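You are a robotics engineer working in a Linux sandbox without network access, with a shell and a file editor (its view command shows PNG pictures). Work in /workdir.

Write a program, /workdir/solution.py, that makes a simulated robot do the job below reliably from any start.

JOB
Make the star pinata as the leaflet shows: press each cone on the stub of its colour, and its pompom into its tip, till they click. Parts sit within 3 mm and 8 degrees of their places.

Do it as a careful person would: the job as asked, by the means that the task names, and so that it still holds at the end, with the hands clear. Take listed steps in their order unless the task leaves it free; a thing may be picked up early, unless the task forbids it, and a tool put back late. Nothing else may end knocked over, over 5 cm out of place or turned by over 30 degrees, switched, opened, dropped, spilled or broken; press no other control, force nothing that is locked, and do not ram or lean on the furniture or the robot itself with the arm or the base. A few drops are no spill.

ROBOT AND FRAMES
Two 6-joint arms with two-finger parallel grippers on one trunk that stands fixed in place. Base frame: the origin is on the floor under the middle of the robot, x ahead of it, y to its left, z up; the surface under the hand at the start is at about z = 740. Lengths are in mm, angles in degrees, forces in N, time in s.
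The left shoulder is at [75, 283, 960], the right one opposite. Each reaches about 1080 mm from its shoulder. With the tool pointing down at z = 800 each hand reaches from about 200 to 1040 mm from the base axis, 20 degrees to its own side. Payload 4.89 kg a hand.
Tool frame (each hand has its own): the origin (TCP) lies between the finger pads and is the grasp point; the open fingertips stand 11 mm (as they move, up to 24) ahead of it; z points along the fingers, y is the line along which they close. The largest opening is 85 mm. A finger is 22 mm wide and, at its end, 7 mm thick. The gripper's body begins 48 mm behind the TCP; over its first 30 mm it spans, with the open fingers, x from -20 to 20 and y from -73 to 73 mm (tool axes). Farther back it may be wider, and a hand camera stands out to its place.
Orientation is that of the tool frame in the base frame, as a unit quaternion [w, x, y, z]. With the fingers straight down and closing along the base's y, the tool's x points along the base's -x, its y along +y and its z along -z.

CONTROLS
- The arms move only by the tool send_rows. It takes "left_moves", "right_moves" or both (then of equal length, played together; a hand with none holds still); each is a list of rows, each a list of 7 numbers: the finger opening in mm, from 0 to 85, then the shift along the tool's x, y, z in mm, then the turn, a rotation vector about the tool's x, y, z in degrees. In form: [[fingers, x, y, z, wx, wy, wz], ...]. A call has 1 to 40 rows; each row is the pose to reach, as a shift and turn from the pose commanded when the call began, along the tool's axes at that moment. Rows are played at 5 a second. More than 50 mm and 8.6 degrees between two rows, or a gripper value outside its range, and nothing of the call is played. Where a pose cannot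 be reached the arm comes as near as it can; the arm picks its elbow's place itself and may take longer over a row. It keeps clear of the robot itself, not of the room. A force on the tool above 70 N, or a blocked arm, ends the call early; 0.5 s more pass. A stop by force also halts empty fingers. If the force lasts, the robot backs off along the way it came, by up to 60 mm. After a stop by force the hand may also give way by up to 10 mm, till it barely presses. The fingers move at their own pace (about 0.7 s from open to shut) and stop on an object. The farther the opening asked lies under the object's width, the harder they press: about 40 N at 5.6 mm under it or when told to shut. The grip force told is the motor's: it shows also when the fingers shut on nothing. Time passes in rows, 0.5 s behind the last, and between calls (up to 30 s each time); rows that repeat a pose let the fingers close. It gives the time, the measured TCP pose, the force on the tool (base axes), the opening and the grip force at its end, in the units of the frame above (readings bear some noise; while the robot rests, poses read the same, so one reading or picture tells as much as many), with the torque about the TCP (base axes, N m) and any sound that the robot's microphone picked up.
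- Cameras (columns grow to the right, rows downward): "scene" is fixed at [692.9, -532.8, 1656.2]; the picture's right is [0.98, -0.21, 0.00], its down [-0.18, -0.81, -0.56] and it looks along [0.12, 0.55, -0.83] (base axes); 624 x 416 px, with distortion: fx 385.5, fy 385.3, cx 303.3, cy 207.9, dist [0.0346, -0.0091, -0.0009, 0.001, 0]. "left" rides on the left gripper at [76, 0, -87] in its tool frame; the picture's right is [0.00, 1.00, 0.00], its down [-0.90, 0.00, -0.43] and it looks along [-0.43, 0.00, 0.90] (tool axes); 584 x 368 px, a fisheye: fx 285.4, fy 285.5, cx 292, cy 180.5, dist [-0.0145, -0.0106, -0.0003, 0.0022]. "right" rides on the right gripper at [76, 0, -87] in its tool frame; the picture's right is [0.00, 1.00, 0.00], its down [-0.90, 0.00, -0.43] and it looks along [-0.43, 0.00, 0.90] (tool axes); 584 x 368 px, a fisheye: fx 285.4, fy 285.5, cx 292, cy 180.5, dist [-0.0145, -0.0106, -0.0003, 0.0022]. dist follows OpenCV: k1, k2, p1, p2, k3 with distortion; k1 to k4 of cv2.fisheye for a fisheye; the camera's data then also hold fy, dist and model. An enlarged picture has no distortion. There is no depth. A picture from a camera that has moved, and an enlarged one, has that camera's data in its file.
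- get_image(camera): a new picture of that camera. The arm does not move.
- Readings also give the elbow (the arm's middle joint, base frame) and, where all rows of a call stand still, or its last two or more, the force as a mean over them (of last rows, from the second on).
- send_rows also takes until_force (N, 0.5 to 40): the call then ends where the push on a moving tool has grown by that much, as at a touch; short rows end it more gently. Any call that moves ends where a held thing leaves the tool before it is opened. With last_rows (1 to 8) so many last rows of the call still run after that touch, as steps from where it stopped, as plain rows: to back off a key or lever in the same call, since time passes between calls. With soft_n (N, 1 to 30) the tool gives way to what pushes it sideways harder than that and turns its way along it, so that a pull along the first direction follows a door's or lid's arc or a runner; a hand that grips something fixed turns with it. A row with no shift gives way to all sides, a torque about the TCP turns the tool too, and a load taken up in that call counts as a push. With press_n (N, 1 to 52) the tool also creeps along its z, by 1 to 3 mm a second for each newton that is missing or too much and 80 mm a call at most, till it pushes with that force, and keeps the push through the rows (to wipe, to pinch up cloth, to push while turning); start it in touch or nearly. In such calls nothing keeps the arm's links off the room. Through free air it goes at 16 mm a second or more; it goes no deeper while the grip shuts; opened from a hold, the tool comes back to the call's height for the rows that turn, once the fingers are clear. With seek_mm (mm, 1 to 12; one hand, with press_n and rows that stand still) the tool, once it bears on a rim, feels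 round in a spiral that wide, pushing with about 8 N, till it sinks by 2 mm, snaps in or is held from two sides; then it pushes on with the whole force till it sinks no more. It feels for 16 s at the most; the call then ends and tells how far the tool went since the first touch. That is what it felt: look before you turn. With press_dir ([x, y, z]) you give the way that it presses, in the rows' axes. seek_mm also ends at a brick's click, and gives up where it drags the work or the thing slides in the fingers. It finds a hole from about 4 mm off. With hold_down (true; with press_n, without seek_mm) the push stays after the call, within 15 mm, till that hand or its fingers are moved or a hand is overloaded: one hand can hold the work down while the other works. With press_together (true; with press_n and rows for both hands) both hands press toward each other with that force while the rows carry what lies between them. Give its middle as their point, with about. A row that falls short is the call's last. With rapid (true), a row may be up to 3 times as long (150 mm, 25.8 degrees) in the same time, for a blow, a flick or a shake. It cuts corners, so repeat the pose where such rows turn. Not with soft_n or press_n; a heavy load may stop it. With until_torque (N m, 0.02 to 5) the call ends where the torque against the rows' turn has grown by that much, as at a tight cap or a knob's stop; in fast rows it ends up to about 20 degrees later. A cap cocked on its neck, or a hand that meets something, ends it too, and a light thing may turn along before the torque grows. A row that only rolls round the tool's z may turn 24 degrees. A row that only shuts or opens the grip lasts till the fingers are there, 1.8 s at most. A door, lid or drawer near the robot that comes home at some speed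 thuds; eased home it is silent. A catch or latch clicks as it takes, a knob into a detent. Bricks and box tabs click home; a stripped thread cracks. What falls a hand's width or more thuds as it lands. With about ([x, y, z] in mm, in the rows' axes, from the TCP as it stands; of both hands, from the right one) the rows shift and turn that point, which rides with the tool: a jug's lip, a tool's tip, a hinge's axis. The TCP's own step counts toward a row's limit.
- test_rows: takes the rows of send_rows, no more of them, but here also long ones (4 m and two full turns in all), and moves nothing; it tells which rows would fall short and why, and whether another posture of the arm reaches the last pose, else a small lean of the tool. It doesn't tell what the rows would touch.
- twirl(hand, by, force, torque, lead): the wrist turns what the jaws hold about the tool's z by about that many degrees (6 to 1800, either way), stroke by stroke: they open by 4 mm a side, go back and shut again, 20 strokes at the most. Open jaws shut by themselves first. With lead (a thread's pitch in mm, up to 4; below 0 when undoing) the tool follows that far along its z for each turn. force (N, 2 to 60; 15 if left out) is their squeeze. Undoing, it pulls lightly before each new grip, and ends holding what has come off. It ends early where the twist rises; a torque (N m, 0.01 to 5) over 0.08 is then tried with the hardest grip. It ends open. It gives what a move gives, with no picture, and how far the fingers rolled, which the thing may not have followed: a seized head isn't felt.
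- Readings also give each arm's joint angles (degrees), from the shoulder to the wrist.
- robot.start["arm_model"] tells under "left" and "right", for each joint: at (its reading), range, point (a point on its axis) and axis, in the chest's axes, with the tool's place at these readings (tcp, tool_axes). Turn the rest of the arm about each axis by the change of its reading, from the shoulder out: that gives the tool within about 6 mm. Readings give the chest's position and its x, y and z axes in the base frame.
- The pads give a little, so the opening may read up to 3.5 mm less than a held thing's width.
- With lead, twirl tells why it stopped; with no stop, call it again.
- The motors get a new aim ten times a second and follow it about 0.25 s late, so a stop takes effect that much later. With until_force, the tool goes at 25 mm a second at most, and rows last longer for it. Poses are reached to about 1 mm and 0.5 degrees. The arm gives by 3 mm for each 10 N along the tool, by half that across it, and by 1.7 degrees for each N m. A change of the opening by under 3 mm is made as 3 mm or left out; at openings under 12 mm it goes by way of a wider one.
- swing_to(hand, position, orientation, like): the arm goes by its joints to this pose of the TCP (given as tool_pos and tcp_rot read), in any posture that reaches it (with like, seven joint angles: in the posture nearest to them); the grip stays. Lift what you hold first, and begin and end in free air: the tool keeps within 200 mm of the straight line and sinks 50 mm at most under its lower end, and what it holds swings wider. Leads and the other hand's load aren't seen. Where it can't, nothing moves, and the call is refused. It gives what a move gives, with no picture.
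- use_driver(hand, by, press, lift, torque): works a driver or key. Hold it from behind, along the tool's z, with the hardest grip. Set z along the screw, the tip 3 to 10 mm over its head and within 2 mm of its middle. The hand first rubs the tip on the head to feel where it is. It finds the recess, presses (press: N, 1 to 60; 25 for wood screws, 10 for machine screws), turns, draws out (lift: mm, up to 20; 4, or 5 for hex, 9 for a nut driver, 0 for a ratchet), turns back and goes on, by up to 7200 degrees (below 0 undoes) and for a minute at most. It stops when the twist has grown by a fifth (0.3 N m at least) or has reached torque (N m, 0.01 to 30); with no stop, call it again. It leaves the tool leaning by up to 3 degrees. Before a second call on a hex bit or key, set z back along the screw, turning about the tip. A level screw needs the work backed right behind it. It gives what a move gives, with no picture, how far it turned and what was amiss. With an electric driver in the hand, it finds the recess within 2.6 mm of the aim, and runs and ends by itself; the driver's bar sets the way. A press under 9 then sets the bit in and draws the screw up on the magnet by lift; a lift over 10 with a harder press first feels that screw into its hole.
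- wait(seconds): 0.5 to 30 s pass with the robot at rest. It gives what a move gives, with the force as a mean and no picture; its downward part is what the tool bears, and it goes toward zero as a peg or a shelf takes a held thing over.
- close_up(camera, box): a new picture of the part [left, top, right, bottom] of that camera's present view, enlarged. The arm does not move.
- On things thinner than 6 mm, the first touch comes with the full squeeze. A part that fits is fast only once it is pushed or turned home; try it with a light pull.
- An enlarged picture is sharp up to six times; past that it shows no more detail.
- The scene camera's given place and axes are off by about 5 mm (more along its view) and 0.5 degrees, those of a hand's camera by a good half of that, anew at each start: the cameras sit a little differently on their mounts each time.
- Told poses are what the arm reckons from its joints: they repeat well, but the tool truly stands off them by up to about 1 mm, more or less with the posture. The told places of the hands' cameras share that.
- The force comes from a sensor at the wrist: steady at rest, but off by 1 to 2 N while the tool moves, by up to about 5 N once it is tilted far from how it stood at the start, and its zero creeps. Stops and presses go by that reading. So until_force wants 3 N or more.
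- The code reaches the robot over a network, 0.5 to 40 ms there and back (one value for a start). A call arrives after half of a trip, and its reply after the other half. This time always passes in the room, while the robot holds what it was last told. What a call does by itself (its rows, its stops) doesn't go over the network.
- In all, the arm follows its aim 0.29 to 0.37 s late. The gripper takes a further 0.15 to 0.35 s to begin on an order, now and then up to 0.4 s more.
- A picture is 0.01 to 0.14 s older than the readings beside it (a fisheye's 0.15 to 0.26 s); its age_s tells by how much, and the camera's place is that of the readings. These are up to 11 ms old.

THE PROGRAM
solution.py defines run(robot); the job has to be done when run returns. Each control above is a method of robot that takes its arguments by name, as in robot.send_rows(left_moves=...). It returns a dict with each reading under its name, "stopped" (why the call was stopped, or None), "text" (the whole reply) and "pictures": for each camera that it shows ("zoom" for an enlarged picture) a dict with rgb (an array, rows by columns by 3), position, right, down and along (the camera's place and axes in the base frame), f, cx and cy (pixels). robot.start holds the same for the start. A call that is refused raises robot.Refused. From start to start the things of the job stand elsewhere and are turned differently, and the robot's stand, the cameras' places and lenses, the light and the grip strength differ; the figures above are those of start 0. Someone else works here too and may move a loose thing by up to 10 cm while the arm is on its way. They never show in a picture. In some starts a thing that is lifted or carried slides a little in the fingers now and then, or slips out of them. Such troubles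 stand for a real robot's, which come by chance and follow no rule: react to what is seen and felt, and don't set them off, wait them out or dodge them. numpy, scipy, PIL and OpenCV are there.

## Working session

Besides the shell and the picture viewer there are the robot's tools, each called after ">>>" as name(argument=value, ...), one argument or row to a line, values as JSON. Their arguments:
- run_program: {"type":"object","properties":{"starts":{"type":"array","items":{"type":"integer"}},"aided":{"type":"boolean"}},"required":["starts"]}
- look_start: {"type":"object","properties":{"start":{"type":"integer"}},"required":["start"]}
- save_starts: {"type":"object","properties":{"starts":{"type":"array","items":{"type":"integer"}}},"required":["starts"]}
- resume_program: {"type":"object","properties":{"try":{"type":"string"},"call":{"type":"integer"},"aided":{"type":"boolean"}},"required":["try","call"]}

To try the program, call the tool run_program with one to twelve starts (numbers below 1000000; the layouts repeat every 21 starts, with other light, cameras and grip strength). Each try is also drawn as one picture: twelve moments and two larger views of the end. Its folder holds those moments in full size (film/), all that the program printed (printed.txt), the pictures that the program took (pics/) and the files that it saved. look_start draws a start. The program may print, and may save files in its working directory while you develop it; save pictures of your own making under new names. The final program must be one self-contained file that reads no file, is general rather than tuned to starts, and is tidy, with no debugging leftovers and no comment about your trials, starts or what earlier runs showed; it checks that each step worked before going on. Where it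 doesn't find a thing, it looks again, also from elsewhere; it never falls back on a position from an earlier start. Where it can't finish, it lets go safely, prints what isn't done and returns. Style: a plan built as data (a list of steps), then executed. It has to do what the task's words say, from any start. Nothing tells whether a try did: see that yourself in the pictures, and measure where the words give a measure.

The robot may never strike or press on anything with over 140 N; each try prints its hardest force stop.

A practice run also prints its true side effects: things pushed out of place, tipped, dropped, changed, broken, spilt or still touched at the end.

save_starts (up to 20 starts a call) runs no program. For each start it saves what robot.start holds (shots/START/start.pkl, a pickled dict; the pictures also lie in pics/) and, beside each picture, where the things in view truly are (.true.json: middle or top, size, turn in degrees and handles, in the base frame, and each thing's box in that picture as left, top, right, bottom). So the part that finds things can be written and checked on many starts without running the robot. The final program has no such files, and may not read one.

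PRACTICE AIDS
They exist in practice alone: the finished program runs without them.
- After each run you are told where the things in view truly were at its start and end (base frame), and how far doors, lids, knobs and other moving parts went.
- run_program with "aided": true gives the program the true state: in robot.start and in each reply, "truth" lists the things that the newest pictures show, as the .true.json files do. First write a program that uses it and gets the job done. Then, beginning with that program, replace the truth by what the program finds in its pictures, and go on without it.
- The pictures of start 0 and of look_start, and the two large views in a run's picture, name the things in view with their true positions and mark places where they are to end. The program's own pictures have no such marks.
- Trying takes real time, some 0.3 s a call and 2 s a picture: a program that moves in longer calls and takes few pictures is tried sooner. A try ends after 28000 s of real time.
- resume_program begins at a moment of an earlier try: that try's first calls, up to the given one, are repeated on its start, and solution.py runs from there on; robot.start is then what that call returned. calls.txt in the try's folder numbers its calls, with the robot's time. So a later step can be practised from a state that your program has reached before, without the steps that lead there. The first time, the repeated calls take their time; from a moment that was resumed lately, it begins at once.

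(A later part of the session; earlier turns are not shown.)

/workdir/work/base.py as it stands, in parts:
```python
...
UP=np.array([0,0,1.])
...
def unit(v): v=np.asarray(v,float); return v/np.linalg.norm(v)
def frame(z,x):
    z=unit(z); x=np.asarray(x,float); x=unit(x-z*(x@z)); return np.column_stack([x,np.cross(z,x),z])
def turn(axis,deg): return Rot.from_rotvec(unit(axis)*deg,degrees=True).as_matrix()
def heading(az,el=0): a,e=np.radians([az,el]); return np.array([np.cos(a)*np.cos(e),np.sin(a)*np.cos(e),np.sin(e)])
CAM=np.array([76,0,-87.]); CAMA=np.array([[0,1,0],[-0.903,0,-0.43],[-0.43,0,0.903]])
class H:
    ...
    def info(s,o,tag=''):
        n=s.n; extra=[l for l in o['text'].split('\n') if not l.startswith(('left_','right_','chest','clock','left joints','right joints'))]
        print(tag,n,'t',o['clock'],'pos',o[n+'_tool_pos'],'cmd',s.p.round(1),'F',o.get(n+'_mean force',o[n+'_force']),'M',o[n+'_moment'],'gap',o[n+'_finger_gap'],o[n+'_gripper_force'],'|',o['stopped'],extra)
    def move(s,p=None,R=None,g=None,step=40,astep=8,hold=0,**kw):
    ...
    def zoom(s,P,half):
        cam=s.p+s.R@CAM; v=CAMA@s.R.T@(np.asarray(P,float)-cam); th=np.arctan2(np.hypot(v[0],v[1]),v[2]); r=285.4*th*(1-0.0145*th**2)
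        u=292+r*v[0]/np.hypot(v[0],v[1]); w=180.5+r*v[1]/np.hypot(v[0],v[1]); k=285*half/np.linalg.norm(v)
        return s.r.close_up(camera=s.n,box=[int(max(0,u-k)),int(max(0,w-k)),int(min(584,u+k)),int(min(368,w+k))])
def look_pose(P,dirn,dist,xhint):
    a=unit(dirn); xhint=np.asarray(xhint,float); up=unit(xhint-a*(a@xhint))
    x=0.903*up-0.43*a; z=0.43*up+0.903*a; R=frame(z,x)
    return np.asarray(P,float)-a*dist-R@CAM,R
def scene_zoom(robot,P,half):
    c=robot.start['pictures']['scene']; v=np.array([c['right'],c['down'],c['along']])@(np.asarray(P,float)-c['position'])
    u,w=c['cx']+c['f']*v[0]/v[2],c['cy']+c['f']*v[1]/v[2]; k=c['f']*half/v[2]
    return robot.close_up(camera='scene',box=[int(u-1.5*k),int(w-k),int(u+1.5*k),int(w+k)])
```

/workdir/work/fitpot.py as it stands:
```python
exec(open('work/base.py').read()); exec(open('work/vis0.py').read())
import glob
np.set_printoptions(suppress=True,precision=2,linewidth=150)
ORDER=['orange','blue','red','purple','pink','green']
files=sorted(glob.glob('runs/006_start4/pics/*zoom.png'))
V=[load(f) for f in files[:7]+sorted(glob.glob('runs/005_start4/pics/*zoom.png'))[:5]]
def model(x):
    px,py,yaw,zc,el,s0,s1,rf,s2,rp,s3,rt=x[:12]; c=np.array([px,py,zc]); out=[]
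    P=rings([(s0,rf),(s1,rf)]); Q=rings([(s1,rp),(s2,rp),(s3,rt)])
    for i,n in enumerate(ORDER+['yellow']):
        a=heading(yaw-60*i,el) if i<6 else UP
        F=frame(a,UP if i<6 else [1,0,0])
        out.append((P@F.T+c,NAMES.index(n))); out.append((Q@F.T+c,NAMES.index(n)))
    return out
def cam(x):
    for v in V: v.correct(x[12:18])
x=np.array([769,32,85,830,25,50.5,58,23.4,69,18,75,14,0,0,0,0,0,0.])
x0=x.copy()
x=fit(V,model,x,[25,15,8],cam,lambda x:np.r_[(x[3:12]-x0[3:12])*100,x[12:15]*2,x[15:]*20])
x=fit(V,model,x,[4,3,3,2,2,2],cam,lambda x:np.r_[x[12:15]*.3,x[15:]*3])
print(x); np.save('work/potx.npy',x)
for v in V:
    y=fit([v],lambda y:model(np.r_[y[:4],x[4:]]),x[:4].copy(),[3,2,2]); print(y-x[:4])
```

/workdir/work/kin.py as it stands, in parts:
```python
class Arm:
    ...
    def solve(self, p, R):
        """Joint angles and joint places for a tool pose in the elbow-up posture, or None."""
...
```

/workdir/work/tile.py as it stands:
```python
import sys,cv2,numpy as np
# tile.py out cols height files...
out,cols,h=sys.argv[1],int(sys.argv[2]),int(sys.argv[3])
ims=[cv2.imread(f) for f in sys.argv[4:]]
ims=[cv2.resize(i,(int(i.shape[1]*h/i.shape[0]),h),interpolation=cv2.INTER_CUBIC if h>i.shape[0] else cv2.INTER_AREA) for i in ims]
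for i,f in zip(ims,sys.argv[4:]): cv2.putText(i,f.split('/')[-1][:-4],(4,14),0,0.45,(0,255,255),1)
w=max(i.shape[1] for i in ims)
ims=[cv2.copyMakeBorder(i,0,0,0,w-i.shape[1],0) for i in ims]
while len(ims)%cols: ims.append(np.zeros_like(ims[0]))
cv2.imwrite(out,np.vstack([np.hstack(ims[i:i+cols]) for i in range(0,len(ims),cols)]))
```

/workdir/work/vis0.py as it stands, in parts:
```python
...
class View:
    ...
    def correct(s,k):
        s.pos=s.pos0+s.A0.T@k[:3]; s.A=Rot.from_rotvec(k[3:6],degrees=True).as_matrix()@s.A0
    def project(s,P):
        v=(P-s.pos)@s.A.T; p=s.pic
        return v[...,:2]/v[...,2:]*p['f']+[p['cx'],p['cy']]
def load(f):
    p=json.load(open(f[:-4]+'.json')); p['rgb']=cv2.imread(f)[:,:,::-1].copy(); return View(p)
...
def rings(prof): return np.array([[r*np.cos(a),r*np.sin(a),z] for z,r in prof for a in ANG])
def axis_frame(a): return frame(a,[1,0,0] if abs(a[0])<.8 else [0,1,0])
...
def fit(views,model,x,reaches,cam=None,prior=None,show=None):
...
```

View /workdir/work/t2.png

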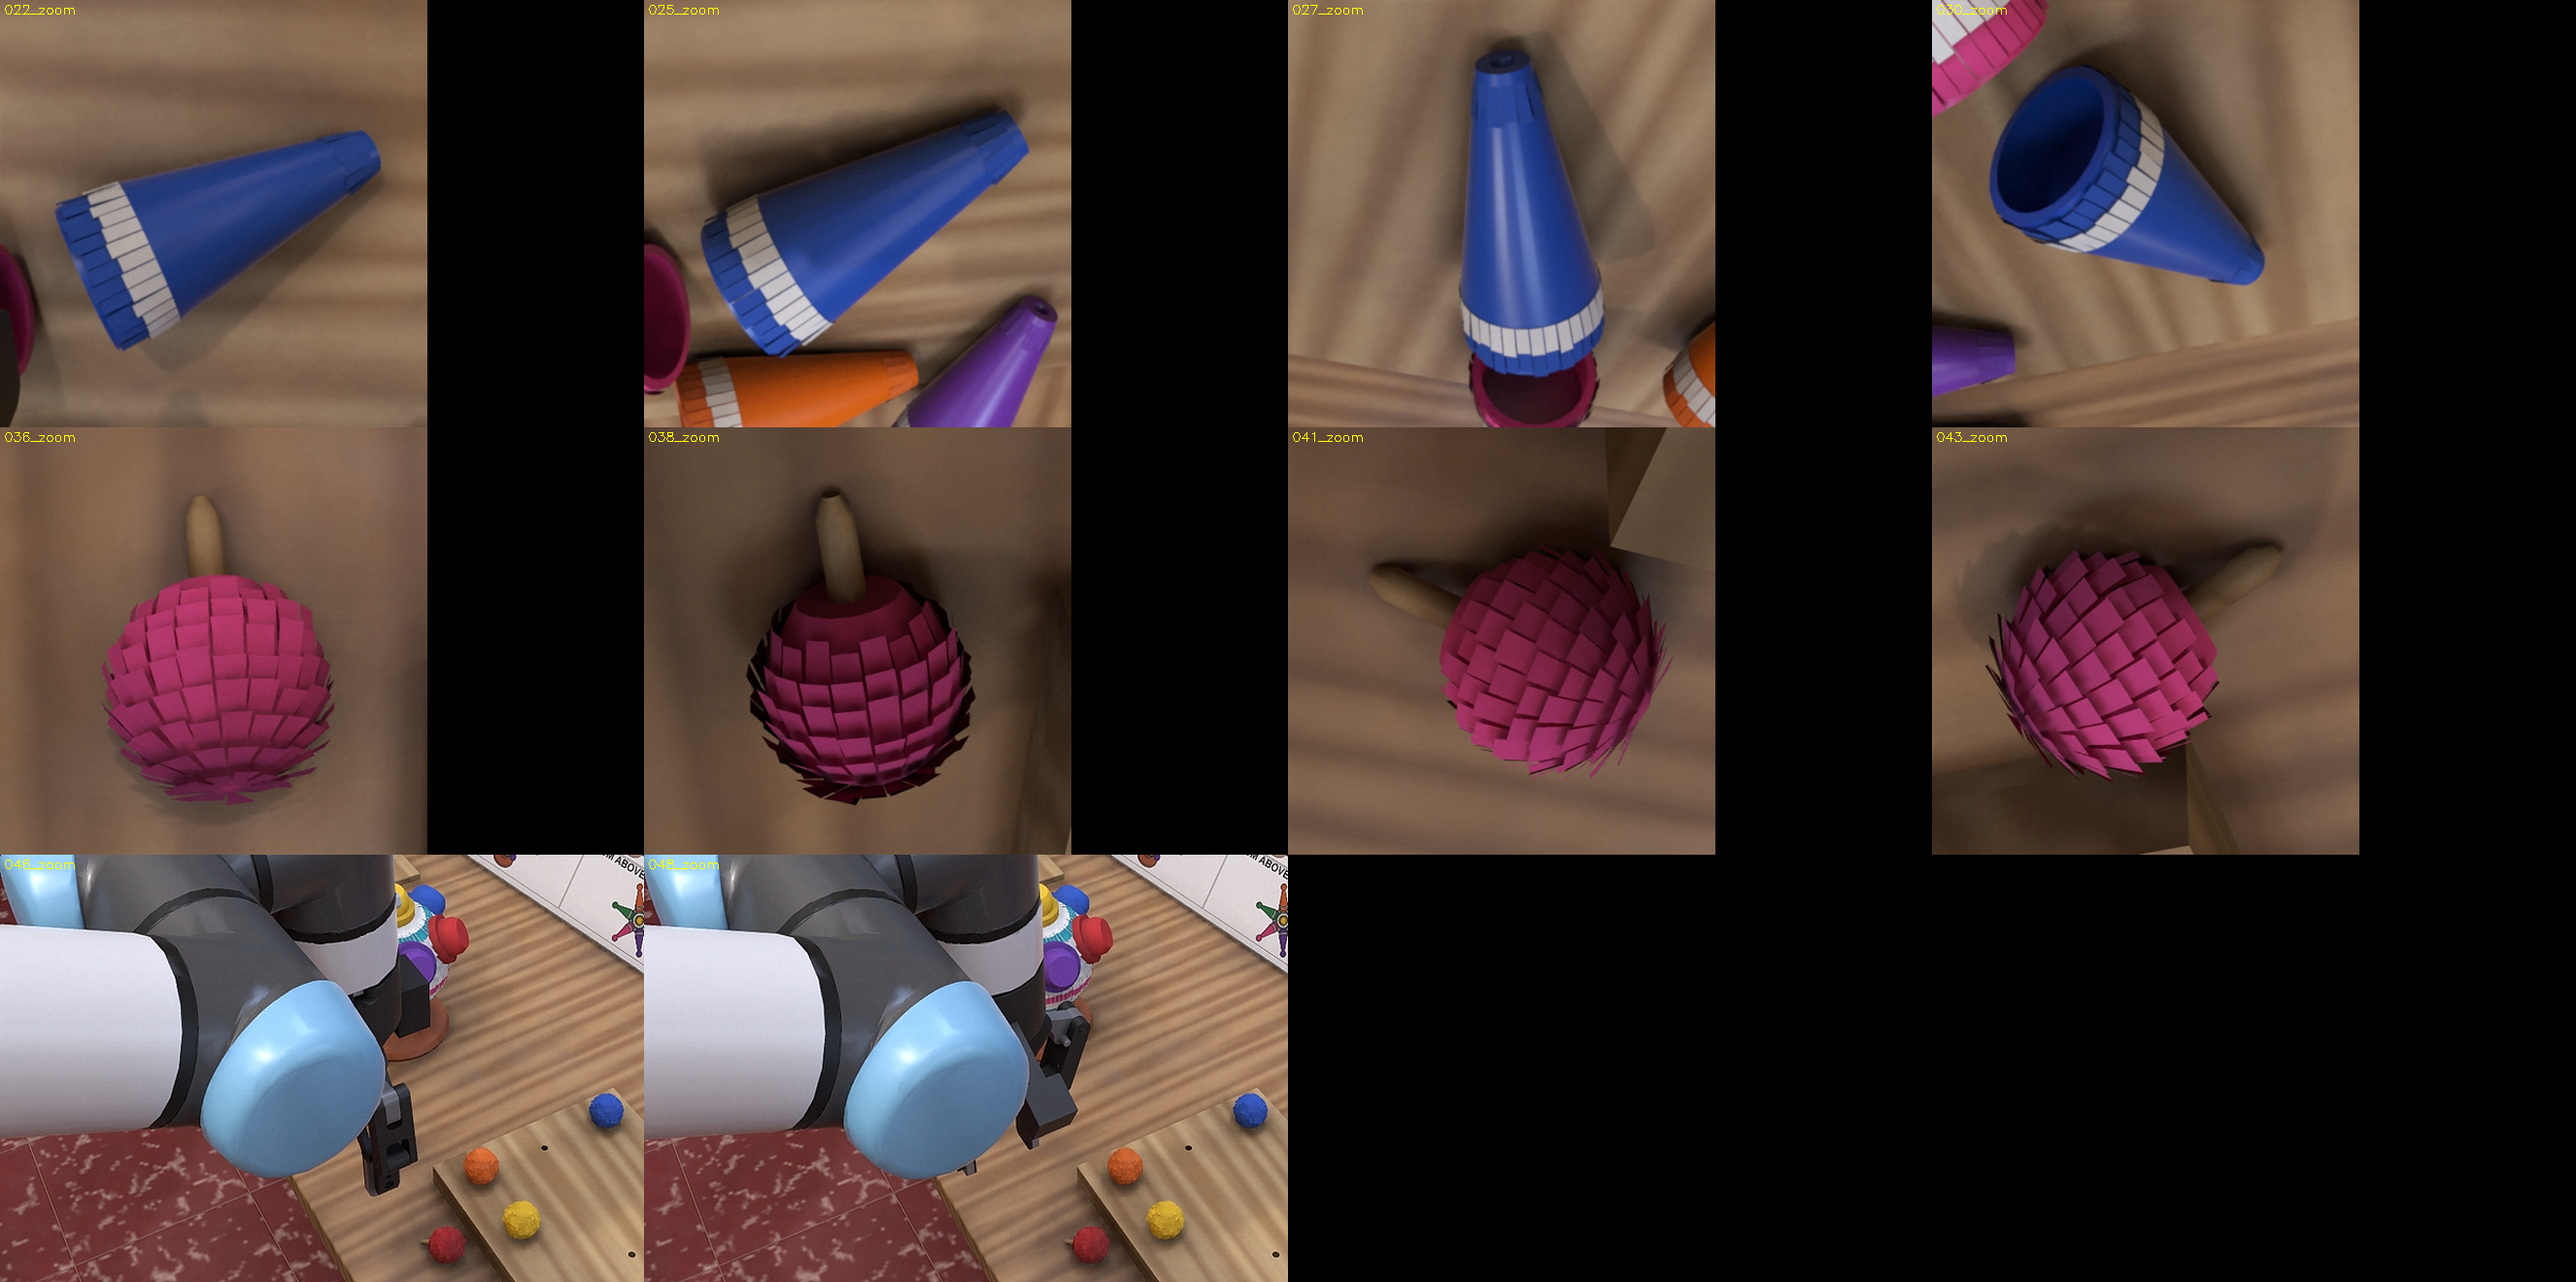

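```bash
cd /workdir; sed -i 's/x=fit(V,model,x,\[4,3,3,2,2,2\],cam,lambda x:np.r_\[/x=fit(V,model,x,[4,3,3,2,2,2],cam,lambda x:np.r_[(x[8:10]-x0[8:10])*[5,30],/; s/(x\[3:12\]-x0\[3:12\])\*100/(x[3:12]-x0[3:12])*.0/' work/fitpot.py; python3 - <<'E'
s=open('/workdir/work/fitpot.py').read()
s=s.replace("x=fit(V,model,x,[25,15,8],cam,lambda x:np.r_[(x[3:12]-x0[3:12])*.0,x[12:15]*2,x[15:]*20])","x[12:]=[-4.46,.9,-3.5,.19,.08,-.12]; x[:4]=[769.3,31.5,85.3,829.1]").replace('[4,3,3,2,2,2]','[3,2,2,2]').split('for v in V:\n    y=')[0]
s+='''
k=x[12:18]; V=[load(f) for f in files[7:12]]
for v in V: v.correct(k)
def cone(y):
    F=axis_frame(heading(y[3],y[4])); r0,r1,r2,L=y[5:9]
    return [(rings([(0,r0),(9,r0)])@F.T+y[:3],5),(rings([(22,r1),(L,r2)])@F.T+y[:3],5)]
a=heading(113,-11); y=np.r_[np.array([772,365,765])-46*a,113,-11,22,19.5,7,92]; y0=y.copy()
y=fit(V,cone,y,[20,10],None,lambda y:(y[5:]-y0[5:])*50)
y=fit(V,cone,y,[6,4,3,3],show='work/t.png'); print(y, y[:3]+46*heading(y[3],y[4]))
V=[load(f) for f in files[12:17]]
def ball(y): return [(rings([(y[3]*np.sin(t),y[3]*np.cos(t)) for t in np.linspace(-1.5,1.5,21)])+y[:3],3)]
def cam(y):
    for v in V: v.correct(y[4:])
y=np.array([706,-383,753,13,0,0,0,0,0,0.]); y=fit(V,ball,y,[60,40,20,10,10],cam,lambda y:np.r_[y[4:7]*.3,y[7:]*5]); print(y)
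# peg tips clicked by hand
sc=584/427.3
for v,uv in zip(V[1:],[(201,494-427),(831-644,490-427),(1370-1288,568-427),(2280-1932,546-427)]):
    d=v.A.T@np.r_[(np.array(uv)*sc-[v.pic['cx'],v.pic['cy']])/v.pic['f'],1]; v.d=unit(d)
M=sum(np.eye(3)-np.outer(v.d,v.d) for v in V[1:]); b=sum((np.eye(3)-np.outer(v.d,v.d))@v.pos for v in V[1:]); t=np.linalg.solve(M,b); print(t,t-y[:3],np.linalg.norm(t-y[:3]))
print('mm/px',170/V[2].pic['f']*sc)
'''
open('/workdir/work/fitpot.py','w').write(s)
E
python3 work/fitpot.py
```

```text
n 6625 med 0.72
[769.31  31.5   85.2  829.25  25.27  50.64  58.1   23.44  68.64  18.    75.12  14.06  -4.46   0.81  -3.13   0.2    0.09  -0.15]
n 1243 med 1.34
n 999 med 0.78
[789.58 324.05 774.93 113.33 -11.4   22.16  20.4    7.03  91.73] [771.72 365.46 765.84]
n 747 med 2.74
[ 708.53 -384.54  754.67   14.61    1.12    1.     -6.21    0.46    0.34    2.56]
[ 683.03 -388.19  742.49] [-25.49  -3.66 -12.19] 28.49412799161313
mm/px 0.13353791391961525
```

View /workdir/work/t.png

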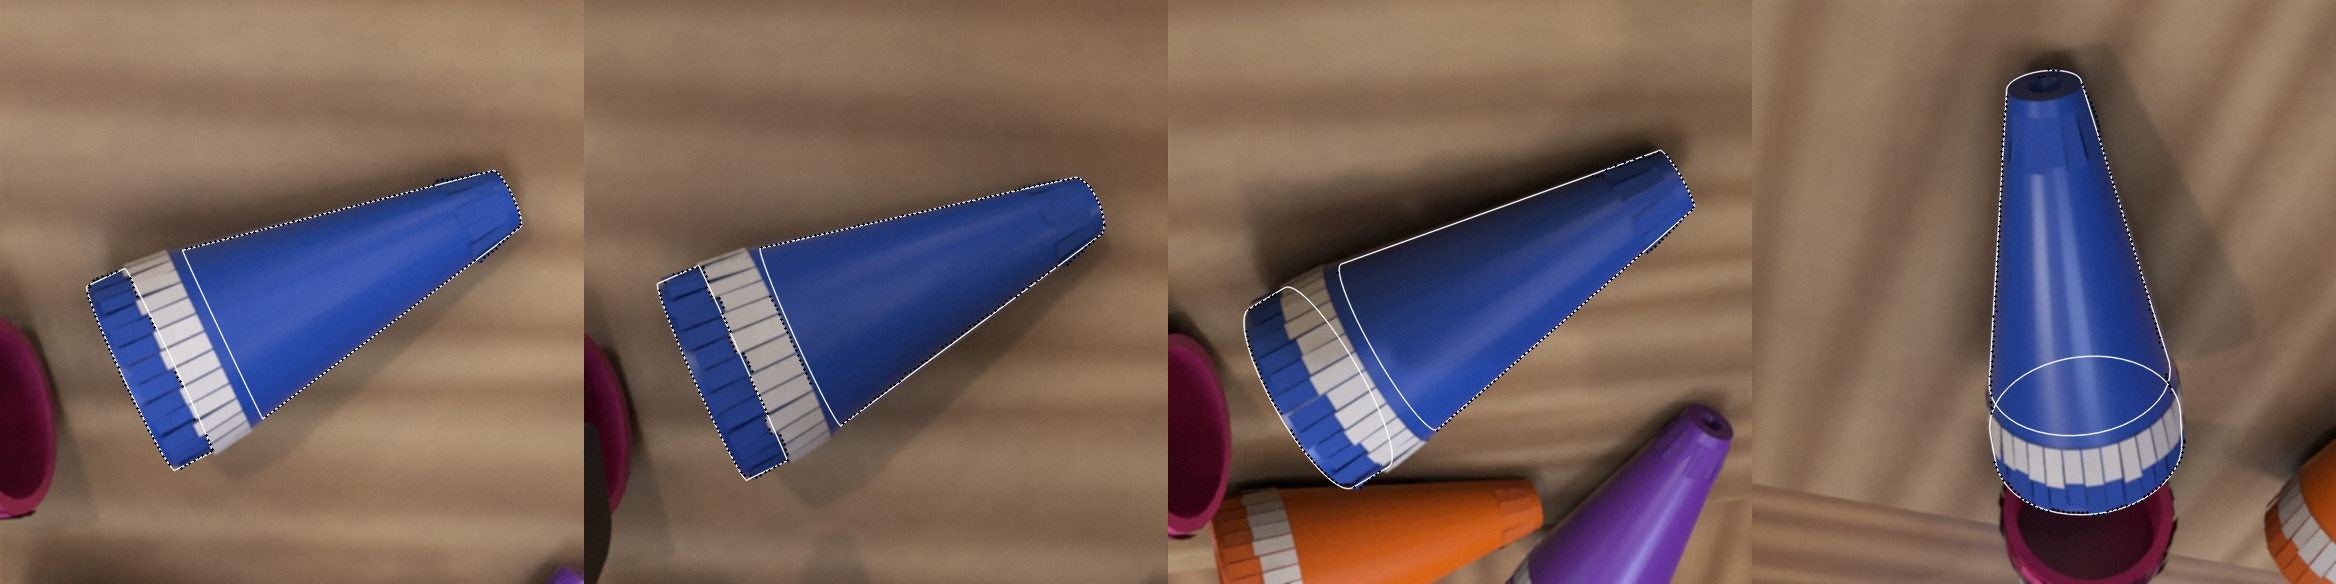

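```bash
cd /workdir
cat work/base.py work/kin.py > solution.py; cat >> solution.py <<'E'
def run(robot):
    st=robot.start
    T={t['name']:t for t in st['truth']}
    L=H(robot,'left'); Rr=H(robot,'right')
    # gripper pictures
    Rr.move([560,-100,950],frame([0,0,-1],[-1,0,0]))
    p,R=look_pose([560,-100,1030],[0,-1,-0.0],330,[0,0,-1.]); 
    L.move([520,330,1100],R); o=L.move(p,R); L.info(o); L.zoom([560,-100,1030],150)
    Rr.move(R=frame([0,0,-1],[0,-1,0])); L.zoom([560,-100,1030],150)
    Rr.move(g=50,hold=4); L.zoom([560,-100,980],90)
    Rr.move(g=25,hold=4); L.zoom([560,-100,980],90)
    L.move([520,330,1100]); Rr.move([500,-300,1100],frame([0,0,-1],[-1,0,0]),g=85)
    t=T['orange cone']; a=heading(t['yaw']-90,-11.3); b=np.array(t['centre'])+[0,0,.5]-46*a
    n=unit(UP-a*a[2]); th=np.radians(80)
    back=a*np.cos(th)+n*np.sin(th); R=frame(-back,a); g=b+15*a; p=g+9*back
    L.move(p+back*120,R,g=58); L.move(p+back*40); o=L.move(p,step=10,until_force=8); L.info(o)
    o=L.move(g=0); L.info(o,'grip'); L.zoom(b+40*a,62)
    o=L.move(p+[0,0,150],step=25); L.info(o)
    aT=R.T@a; bT=R.T@(b-p)
    L.zoom(L.p+L.R@(bT+40*aT),62)
    c=np.array([769.3,31.5,829.25]); s=heading(85.2,25.2); n=unit(UP-s*s[2]); back=s*np.cos(th)+n*np.sin(th); R=frame(-back,s)
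    at=lambda d: c+s*(58.1+d)-R@bT
    L.move(at(60)+[0,0,40],R); o=L.move(at(25),step=15,hold=2); L.info(o)
    L.zoom(c+s*95,80)
    p,Rv=look_pose(c+s*80,[1,0.25,-0.25],260,[0,0,-1.]); Rr.move(p+[0,0,100],Rv); o=Rr.move(p,Rv); Rr.info(o); Rr.zoom(c+s*90,90)
    for d in (18,14,11,9,7,6,5,4,3,2,1,0,-1,-2,-4,-6,-8):
        o=L.move(at(d),hold=2); L.info(o,d); print('      s',((np.array(o['left_tool_pos'])-at(0))@s).round(1))
        if d in (7,2,-8): Rr.zoom(c+s*60,90)
    L.move(g=58,hold=3); Rr.zoom(c+s*60,90); L.move(L.p+back*70,step=15); Rr.zoom(c+s*60,90)
E
```

```text
(no output)
```

>>> run_program(
  starts=[4],
  aided=true,
)

```text
start 4: the program ran to its end; ended at 63 s after 49 calls; force stops 0; side effects: none; picture: runs/007_start4/film.png
truly, at the start (base frame, mm): papered pinata pot middle [769.0, 32.0, 812.0], turned -35.0 degrees; yellow cone middle [650.0, 283.0, 756.0], turned -32.0 degrees; red cone middle [924.0, 501.0, 756.0], turned -142.0 degrees; blue cone middle [772.0, 365.0, 765.0], turned -157.0 degrees; orange cone middle [876.0, 338.0, 765.0], turned 174.0 degrees; green cone middle [642.0, 364.0, 758.0], turned -158.0 degrees; pink cone middle [811.0, 254.0, 765.0], turned 16.0 degrees; purple cone middle [889.0, 412.0, 765.0], turned -116.0 degrees; yellow pompom middle [735.0, -260.0, 768.0], turned -90.0 degrees; red pompom middle [675.0, -232.0, 750.0], turned 123.0 degrees; blue pompom middle [865.0, -195.0, 768.0], turned -90.0 degrees; orange pompom middle [735.0, -195.0, 768.0], turned -90.0 degrees; green pompom middle [892.0, -375.0, 750.0], turned 153.0 degrees; pink pompom middle [702.0, -385.0, 749.0], turned -153.0 degrees; purple pompom middle [807.0, -373.0, 750.0], turned 154.0 degrees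; cone board middle [800.0, 350.0, 744.0], turned -90.0 degrees
truly, at the end (base frame, mm): papered pinata pot middle [769.0, 24.0, 812.0], turned -35.0 degrees; yellow cone middle [650.0, 283.0, 756.0], turned -32.0 degrees; red cone middle [924.0, 501.0, 756.0], turned -142.0 degrees; blue cone middle [772.0, 365.0, 765.0], turned -156.0 degrees; orange cone middle [778.0, 119.0, 875.0], turned 175.0 degrees; green cone middle [642.0, 364.0, 758.0], turned -158.0 degrees; pink cone middle [811.0, 254.0, 765.0], turned 16.0 degrees; purple cone middle [889.0, 412.0, 765.0], turned -116.0 degrees; yellow pompom middle [735.0, -260.0, 768.0], turned -90.0 degrees; red pompom middle [675.0, -232.0, 750.0], turned 123.0 degrees; blue pompom middle [865.0, -195.0, 768.0], turned -90.0 degrees; orange pompom middle [735.0, -195.0, 768.0], turned -90.0 degrees; green pompom middle [892.0, -375.0, 750.0], turned 153.0 degrees; pink pompom middle [702.0, -385.0, 749.0], turned -153.0 degrees; purple pompom middle [807.0, -373.0, 750.0], turned 154.0 degrees; cone board middle [800.0, 350.0, 744.0], turned -90.0 degrees
.3 928.7] F [-1.8, 2.6, 2.6] M [-0.27, 0.17, -0.39] gap 85.2 0.2 | None []
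18 left t 38.9 pos [775.9, 111.7, 876.8] cmd [776.  111.3 876.7] F [1.09, 0.02, -2.28] M [0.04, 0.12, 0.04] gap 42.7 36.3 | None []
      s 18.4
14 left t 40.2 pos [775.8, 107.7, 874.8] cmd [775.7 107.7 875. ] F [0.83, -0.03, -1.38] M [0.03, 0.1, 0.04] gap 42.7 35.6 | None []
      s 13.9
11 left t 41.4 pos [774.9, 104.5, 873.6] cmd [775.5 105.  873.7] F [0.25, 0.31, -1.37] M [0.01, 0.13, 0.03] gap 42.7 35.6 | None []
      s 10.5
9 left t 42.7 pos [774.9, 103.1, 873.2] cmd [775.3 103.2 872.9] F [-0.98, 0.34, -0.39] M [0.12, 0.08, 0.01] gap 42.7 35.9 | None []
      s 9.0
7 left t 43.9 pos [774.5, 100.9, 872.2] cmd [775.2 101.4 872. ] F [0.62, -0.03, -1.36] M [0.12, 0.17, 0.06] gap 42.7 35.4 | None []
      s 6.6
6 left t 45.2 pos [774.5, 100.9, 872.2] cmd [775.1 100.5 871.6] F [0.94, -0.45, -1.55] M [0.1, 0.19, 0.06] gap 42.7 35.8 | None []
      s 6.6
5 left t 46.4 pos [774.5, 99.7, 871.5] cmd [775.   99.6 871.2] F [-0.27, 1.39, -0.05] M [0.06, 0.25, 0.04] gap 42.7 35.6 | None []
      s 5.2
4 left t 47.7 pos [774.9, 98.8, 871.4] cmd [774.9  98.7 870.8] F [-0.26, 2.33, 0.55] M [0.08, 0.21, 0.03] gap 42.7 36.2 | None []
      s 4.4
3 left t 48.9 pos [774.8, 98.4, 871.2] cmd [774.9  97.8 870.3] F [1.99, 2.16, 0.76] M [0.1, 0.18, 0.08] gap 42.7 35.6 | None []
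      s 3.9
2 left t 50.1 pos [774.8, 97.4, 871.2] cmd [774.8  96.9 869.9] F [1.95, 3.24, 0.88] M [0.08, 0.13, 0.07] gap 42.7 36.2 | None []
      s 3.0
1 left t 51.4 pos [774.7, 97.0, 871.0] cmd [774.7  96.  869.5] F [2.32, 2.56, 0.68] M [0.09, 0.13, 0.07] gap 42.7 36.0 | None []
      s 2.6
0 left t 52.7 pos [774.8, 96.0, 870.4] cmd [774.6  95.1 869.1] F [0.63, 4.93, 2.56] M [0.09, 0.18, 0.05] gap 42.7 35.9 | None []
      s 1.4
-1 left t 53.9 pos [774.7, 95.7, 870.3] cmd [774.6  94.2 868.6] F [2.29, 5.23, 2.88] M [0.01, 0.14, 0.08] gap 42.7 35.4 | None []
      s 1.1
-2 left t 55.2 pos [775.1, 94.8, 870.5] cmd [774.5  93.3 868.2] F [0.76, 5.44, 2.99] M [0.03, 0.02, 0.02] gap 42.7 35.9 | None []
      s 0.4
-4 left t 56.4 pos [775.1, 92.8, 870.2] cmd [774.3  91.5 867.4] F [0.82, 5.86, 5.11] M [0.03, 0.12, 0.04] gap 42.7 36.1 | None []
      s -1.5
-6 left t 57.6 pos [775.0, 91.3, 870.3] cmd [774.2  89.6 866.5] F [2.09, 5.86, 7.31] M [0.11, 0.15, 0.05] gap 42.7 35.2 | None []
      s -2.8
-8 left t 58.9 pos [774.9, 88.8, 870.2] cmd [774.   87.8 865.7] F [1.3, 5.35, 8.58] M [0.1, 0.12, 0.03] gap 42.7 35.7 | None []
      s -5.1
```

```bash
cd /workdir; head -6 runs/007_start4/printed.txt; F=($(ls runs/007_start4/pics/*zoom.png)); echo ${#F[@]}; python3 work/tile.py work/t.png 4 480 ${F[@]:0:4};  python3 work/tile.py work/t2.png 4 400 ${F[@]:5:8}; for f in ${F[@]:0:4}; do cat ${f%png}json; echo; done
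```

```text
 left t 7.0 pos [559.3, 118.4, 1061.6] cmd [ 560.   118.8 1061.2] F [0.5, -1.3, -0.4] M [0.05, 0.15, -0.07] gap 85.2 0.0 | None []
 left t 25.8 pos [873.0, 311.2, 779.3] cmd [873.2 311.  780. ] F [-0.2, -0.3, 0.3] M [0.06, 0.02, 0.01] gap 58.3 0.1 | None []
grip left t 27.6 pos [873.1, 311.3, 779.7] cmd [873.2 311.  780. ] F [-0.28, -0.41, 0.45] M [0.08, -0.01, 0.0] gap 41.5 33.7 | None []
 left t 29.5 pos [872.9, 311.2, 929.7] cmd [873.2 311.  930. ] F [0.0, -0.4, -0.5] M [0.03, 0.04, -0.01] gap 41.5 33.7 | None []
 left t 33.2 pos [775.9, 117.7, 879.5] cmd [776.5 117.6 879.7] F [1.52, -0.36, -1.86] M [0.11, 0.18, 0.05] gap 42.7 35.9 | None []
 right t 37.7 pos [642.3, 70.1, 928.6] cmd [642.2  70.3 928.7] F [-1.8, 2.6, 2.6] M [-0.27, 0.17, -0.39] gap 85.2 0.2 | None []
13
{"position": [559.8, 229.6, 1030.4], "right": [1.0, -0.0017, -0.001], "down": [0.001, 0.0006, 1.0], "along": [-0.0017, -1.0, 0.0006], "f": 544.2, "cx": 293.1, "cy": 293.1, "age_s": 0.162}
{"position": [559.5, 229.7, 1030.3], "right": [1.0, 0.0006, 0.0004], "down": [-0.0004, 0.0026, 1.0], "along": [0.0006, -1.0, 0.0026], "f": 544.2, "cx": 293.1, "cy": 293.1, "age_s": 0.174}
{"position": [559.5, 229.7, 1030.3], "right": [1.0, 0.0006, 0.0004], "down": [-0.0004, 0.0026, 1.0], "along": [0.0006, -1.0, 0.0026], "f": 991.8, "cx": 293.9, "cy": 461.7, "age_s": 0.16}
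{"position": [559.5, 229.7, 1030.3], "right": [1.0, 0.0006, 0.0004], "down": [-0.0004, 0.0026, 1.0], "along": [0.0006, -1.0, 0.0026], "f": 991.8, "cx": 293.9, "cy": 461.7, "age_s": 0.17}
```

View /workdir/work/t2.png

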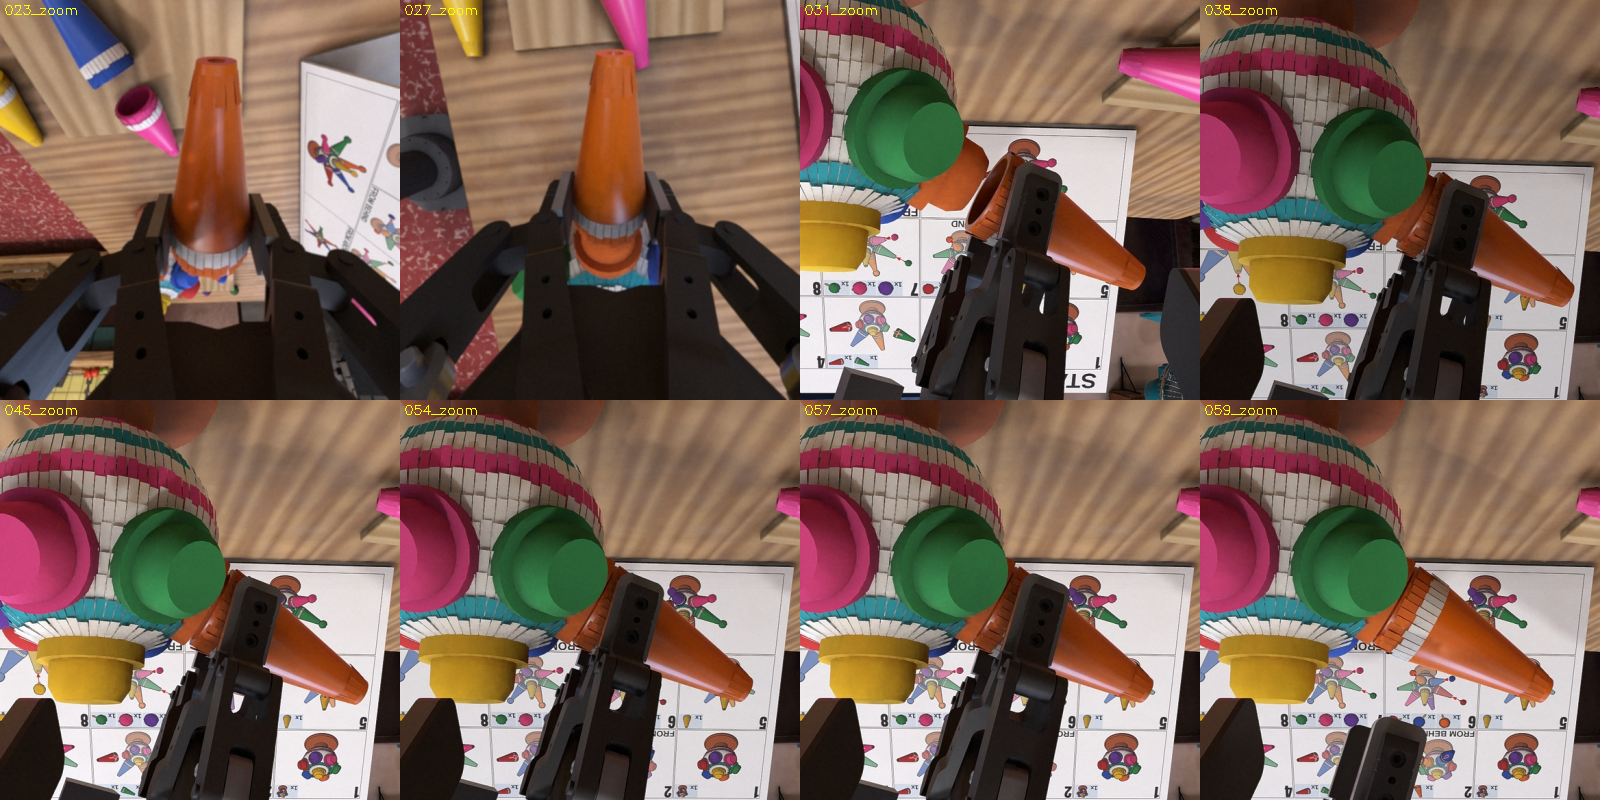

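```bash
cd /workdir; cat > work/grid.py <<'E'
exec(open('work/base.py').read()); exec(open('work/vis0.py').read())
import glob
np.set_printoptions(suppress=True,precision=2,linewidth=150)
F=sorted(glob.glob('runs/007_start4/pics/*zoom.png')); k=np.array([-4.46,.81,-3.13,.2,.09,-.15])
ims=[]
for f in F[:4]:
    v=load(f); v.correct(k); im=(255*(v.rgb[:,:,::-1])**.55).astype(np.uint8).copy()
    for x in range(-100,101,20):
        a,b=v.project(np.array([[560+x,-100,910.],[560+x,-100,1150]])).astype(int); cv2.line(im,tuple(a),tuple(b),(0,255,255) if x==0 else (0,160,0),1)
    for z in range(-40,201,20):
        a,b=v.project(np.array([[460,-100,950.+z],[660,-100,950+z]])).astype(int); cv2.line(im,tuple(a),tuple(b),(0,255,255) if z==0 else (0,160,0),1); cv2.putText(im,str(z),tuple(a),0,.4,(0,0,255))
    ims.append(im)
cv2.imwrite('work/t.png',np.vstack([np.hstack(ims[:2]),np.hstack(ims[2:])]))
for f in F[4:7]:
    v=load(f); v.pos0=CAM.copy(); v.A0=Rot.from_matrix(CAMA).as_matrix(); v.correct(k)
    def cone(y):
        Fr=axis_frame(turn([0,1,0],y[3])@turn([0,0,1],y[4])@[1,0,0.])
        return [(rings([(0,22),(9,22)])@Fr.T+y[:3],1),(rings([(22,20.4),(91.7,7)])@Fr.T+y[:3],1)]
    y=fit([v],cone,np.array([-15,0,11.6,10,0.]),[30,20,10,5,3,3]); print(y)
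E
python3 work/grid.py
```

```text
n 113 med 0.25
[-16.89  -0.24  15.76  18.59   0.13]
n 110 med 0.64
[-16.97   0.32  14.34  12.44   0.15]
n 117 med 0.61
[-16.94  -0.41  10.51  11.29   0.51]
```

View /workdir/work/t.png

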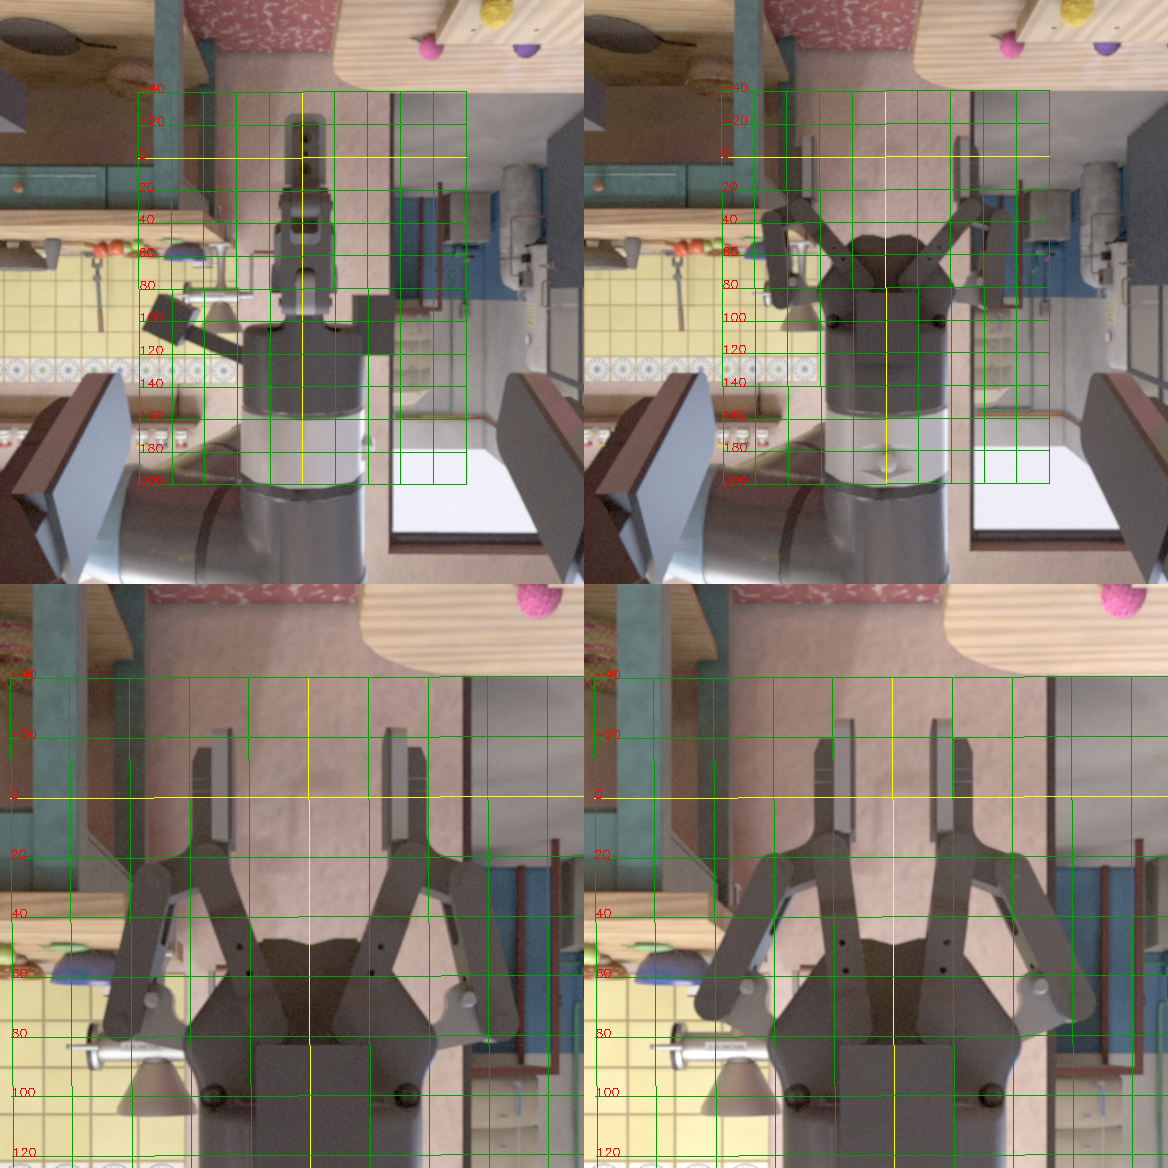

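```bash
cd /workdir
cat work/base.py work/kin.py > solution.py; cat >> solution.py <<'E'
def run(robot):
    st=robot.start
    L=H(robot,'left'); Rr=H(robot,'right')
    c=np.array([769.,24,829.3]); s=heading(85.2,25.2)
    L.move(L.p+[0,100,60])
    R=frame(-s,UP); L.move(c+s*(150+24.5+60),R,g=0)
    Rr.move(Rr.p+[-30,-60,60]); Rr.move([769,24,960],frame([0,0,-1],[0,-1,0]),g=50); o=Rr.move([769,24,912.5],step=15,until_force=8); Rr.info(o)
    o=Rr.move(g=0); Rr.info(o,'hold')
    o=L.move(c+s*(150+24.5+10),step=20,hold=2); L.info(o)
    scene_zoom(robot,c+s*80,130)
    for d in (5,3,1,0,-1,-2,-3,-4,-5,-6,-8,-10,-12,-14,-16):
        o=L.move(c+s*(150+24.5+d),hold=2); L.info(o,d); Rr.info(o,'      '); print('      s',((np.array(o['left_tool_pos'])-c)@s-174.5).round(1),'push',(np.array(o['left_force'])@s).round(1))
        if 'click' in o['text'] or np.array(o['left_force'])@s>35: break
    print(o['text'], [k for k in o if 'left' not in k and 'right' not in k])
    scene_zoom(robot,c+s*80,130)
    L.move(L.p+s*50,step=15); Rr.move(g=50,hold=2); Rr.move(Rr.p+[0,0,80])
E
```

```text
(no output)
```

>>> resume_program(
  try="007_start4",
  call=49,
)

```text
start 4: the program crashed; ended at 78 s after 7 calls; force stops 0; side effects: pinata pot is still touched; picture: runs/008_start4/film.png
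truly, at the start (base frame, mm): papered pinata pot middle [769.0, 32.0, 812.0], turned -35.0 degrees; yellow cone middle [650.0, 283.0, 756.0], turned -32.0 degrees; red cone middle [924.0, 501.0, 756.0], turned -142.0 degrees; blue cone middle [772.0, 365.0, 765.0], turned -157.0 degrees; orange cone middle [876.0, 338.0, 765.0], turned 174.0 degrees; green cone middle [642.0, 364.0, 758.0], turned -158.0 degrees; pink cone middle [811.0, 254.0, 765.0], turned 16.0 degrees; purple cone middle [889.0, 412.0, 765.0], turned -116.0 degrees; yellow pompom middle [735.0, -260.0, 768.0], turned -90.0 degrees; red pompom middle [675.0, -232.0, 750.0], turned 123.0 degrees; blue pompom middle [865.0, -195.0, 768.0], turned -90.0 degrees; orange pompom middle [735.0, -195.0, 768.0], turned -90.0 degrees; green pompom middle [892.0, -375.0, 750.0], turned 153.0 degrees; pink pompom middle [702.0, -385.0, 749.0], turned -153.0 degrees; purple pompom middle [807.0, -373.0, 750.0], turned 154.0 degrees; cone board middle [800.0, 350.0, 744.0], turned -90.0 degrees
truly, at the end (base frame, mm): papered pinata pot middle [769.0, 24.0, 812.0], turned -35.0 degrees; yellow cone middle [650.0, 283.0, 756.0], turned -32.0 degrees; red cone middle [924.0, 501.0, 756.0], turned -142.0 degrees; blue cone middle [772.0, 365.0, 765.0], turned -156.0 degrees; orange cone middle [778.0, 119.0, 875.0], turned 176.0 degrees; green cone middle [642.0, 364.0, 758.0], turned -158.0 degrees; pink cone middle [811.0, 254.0, 765.0], turned 16.0 degrees; purple cone middle [889.0, 412.0, 765.0], turned -116.0 degrees; yellow pompom middle [735.0, -260.0, 768.0], turned -90.0 degrees; red pompom middle [675.0, -232.0, 750.0], turned 123.0 degrees; blue pompom middle [865.0, -195.0, 768.0], turned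 -90.0 degrees; orange pompom middle [735.0, -195.0, 768.0], turned -90.0 degrees; green pompom middle [892.0, -375.0, 750.0], turned 153.0 degrees; pink pompom middle [702.0, -385.0, 749.0], turned -153.0 degrees; purple pompom middle [807.0, -373.0, 750.0], turned 154.0 degrees; cone board middle [800.0, 350.0, 744.0], turned -90.0 degrees
 right t 74.6 pos [769.1, 24.0, 911.9] cmd [769.   24.  912.5] F [0.0, 0.0, 0.2] M [0.02, 0.01, 0.01] gap 50.4 0.1 | None []
hold right t 76.7 pos [769.3, 24.0, 912.1] cmd [769.   24.  912.5] F [0.11, -0.08, 0.35] M [0.01, -0.01, -0.01] gap 36.5 35.9 | None []
 left t 78.3 pos [783.0, 190.9, 907.7] cmd [783.  190.4 907.9] F [0.75, -1.86, 0.47] M [0.19, 0.14, 0.14] gap 0.0 28.6 | None []
Traceback (most recent call last):
  File "solution.py", line 104, in run
    scene_zoom(robot,c+s*80,130)
    ~~~~~~~~~~^^^^^^^^^^^^^^^^^^
  File "solution.py", line 40, in scene_zoom
    c=robot.start['pictures']['scene']; v=np.array([c['right'],c['down'],c['along']])@(np.asarray(P,float)-c['position'])
      ~~~~~~~~~~~~~~~~~~~~~~~^^^^^^^^^
KeyError: 'scene'
```

```bash
cd /workdir; sed -i "s/c=robot.start\['pictures'\]\['scene'\];/c=robot.start['pictures'].get('scene') or robot.get_image(camera='scene')['pictures']['scene'];/" work/base.py solution.py
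```

```text
(no output)
```

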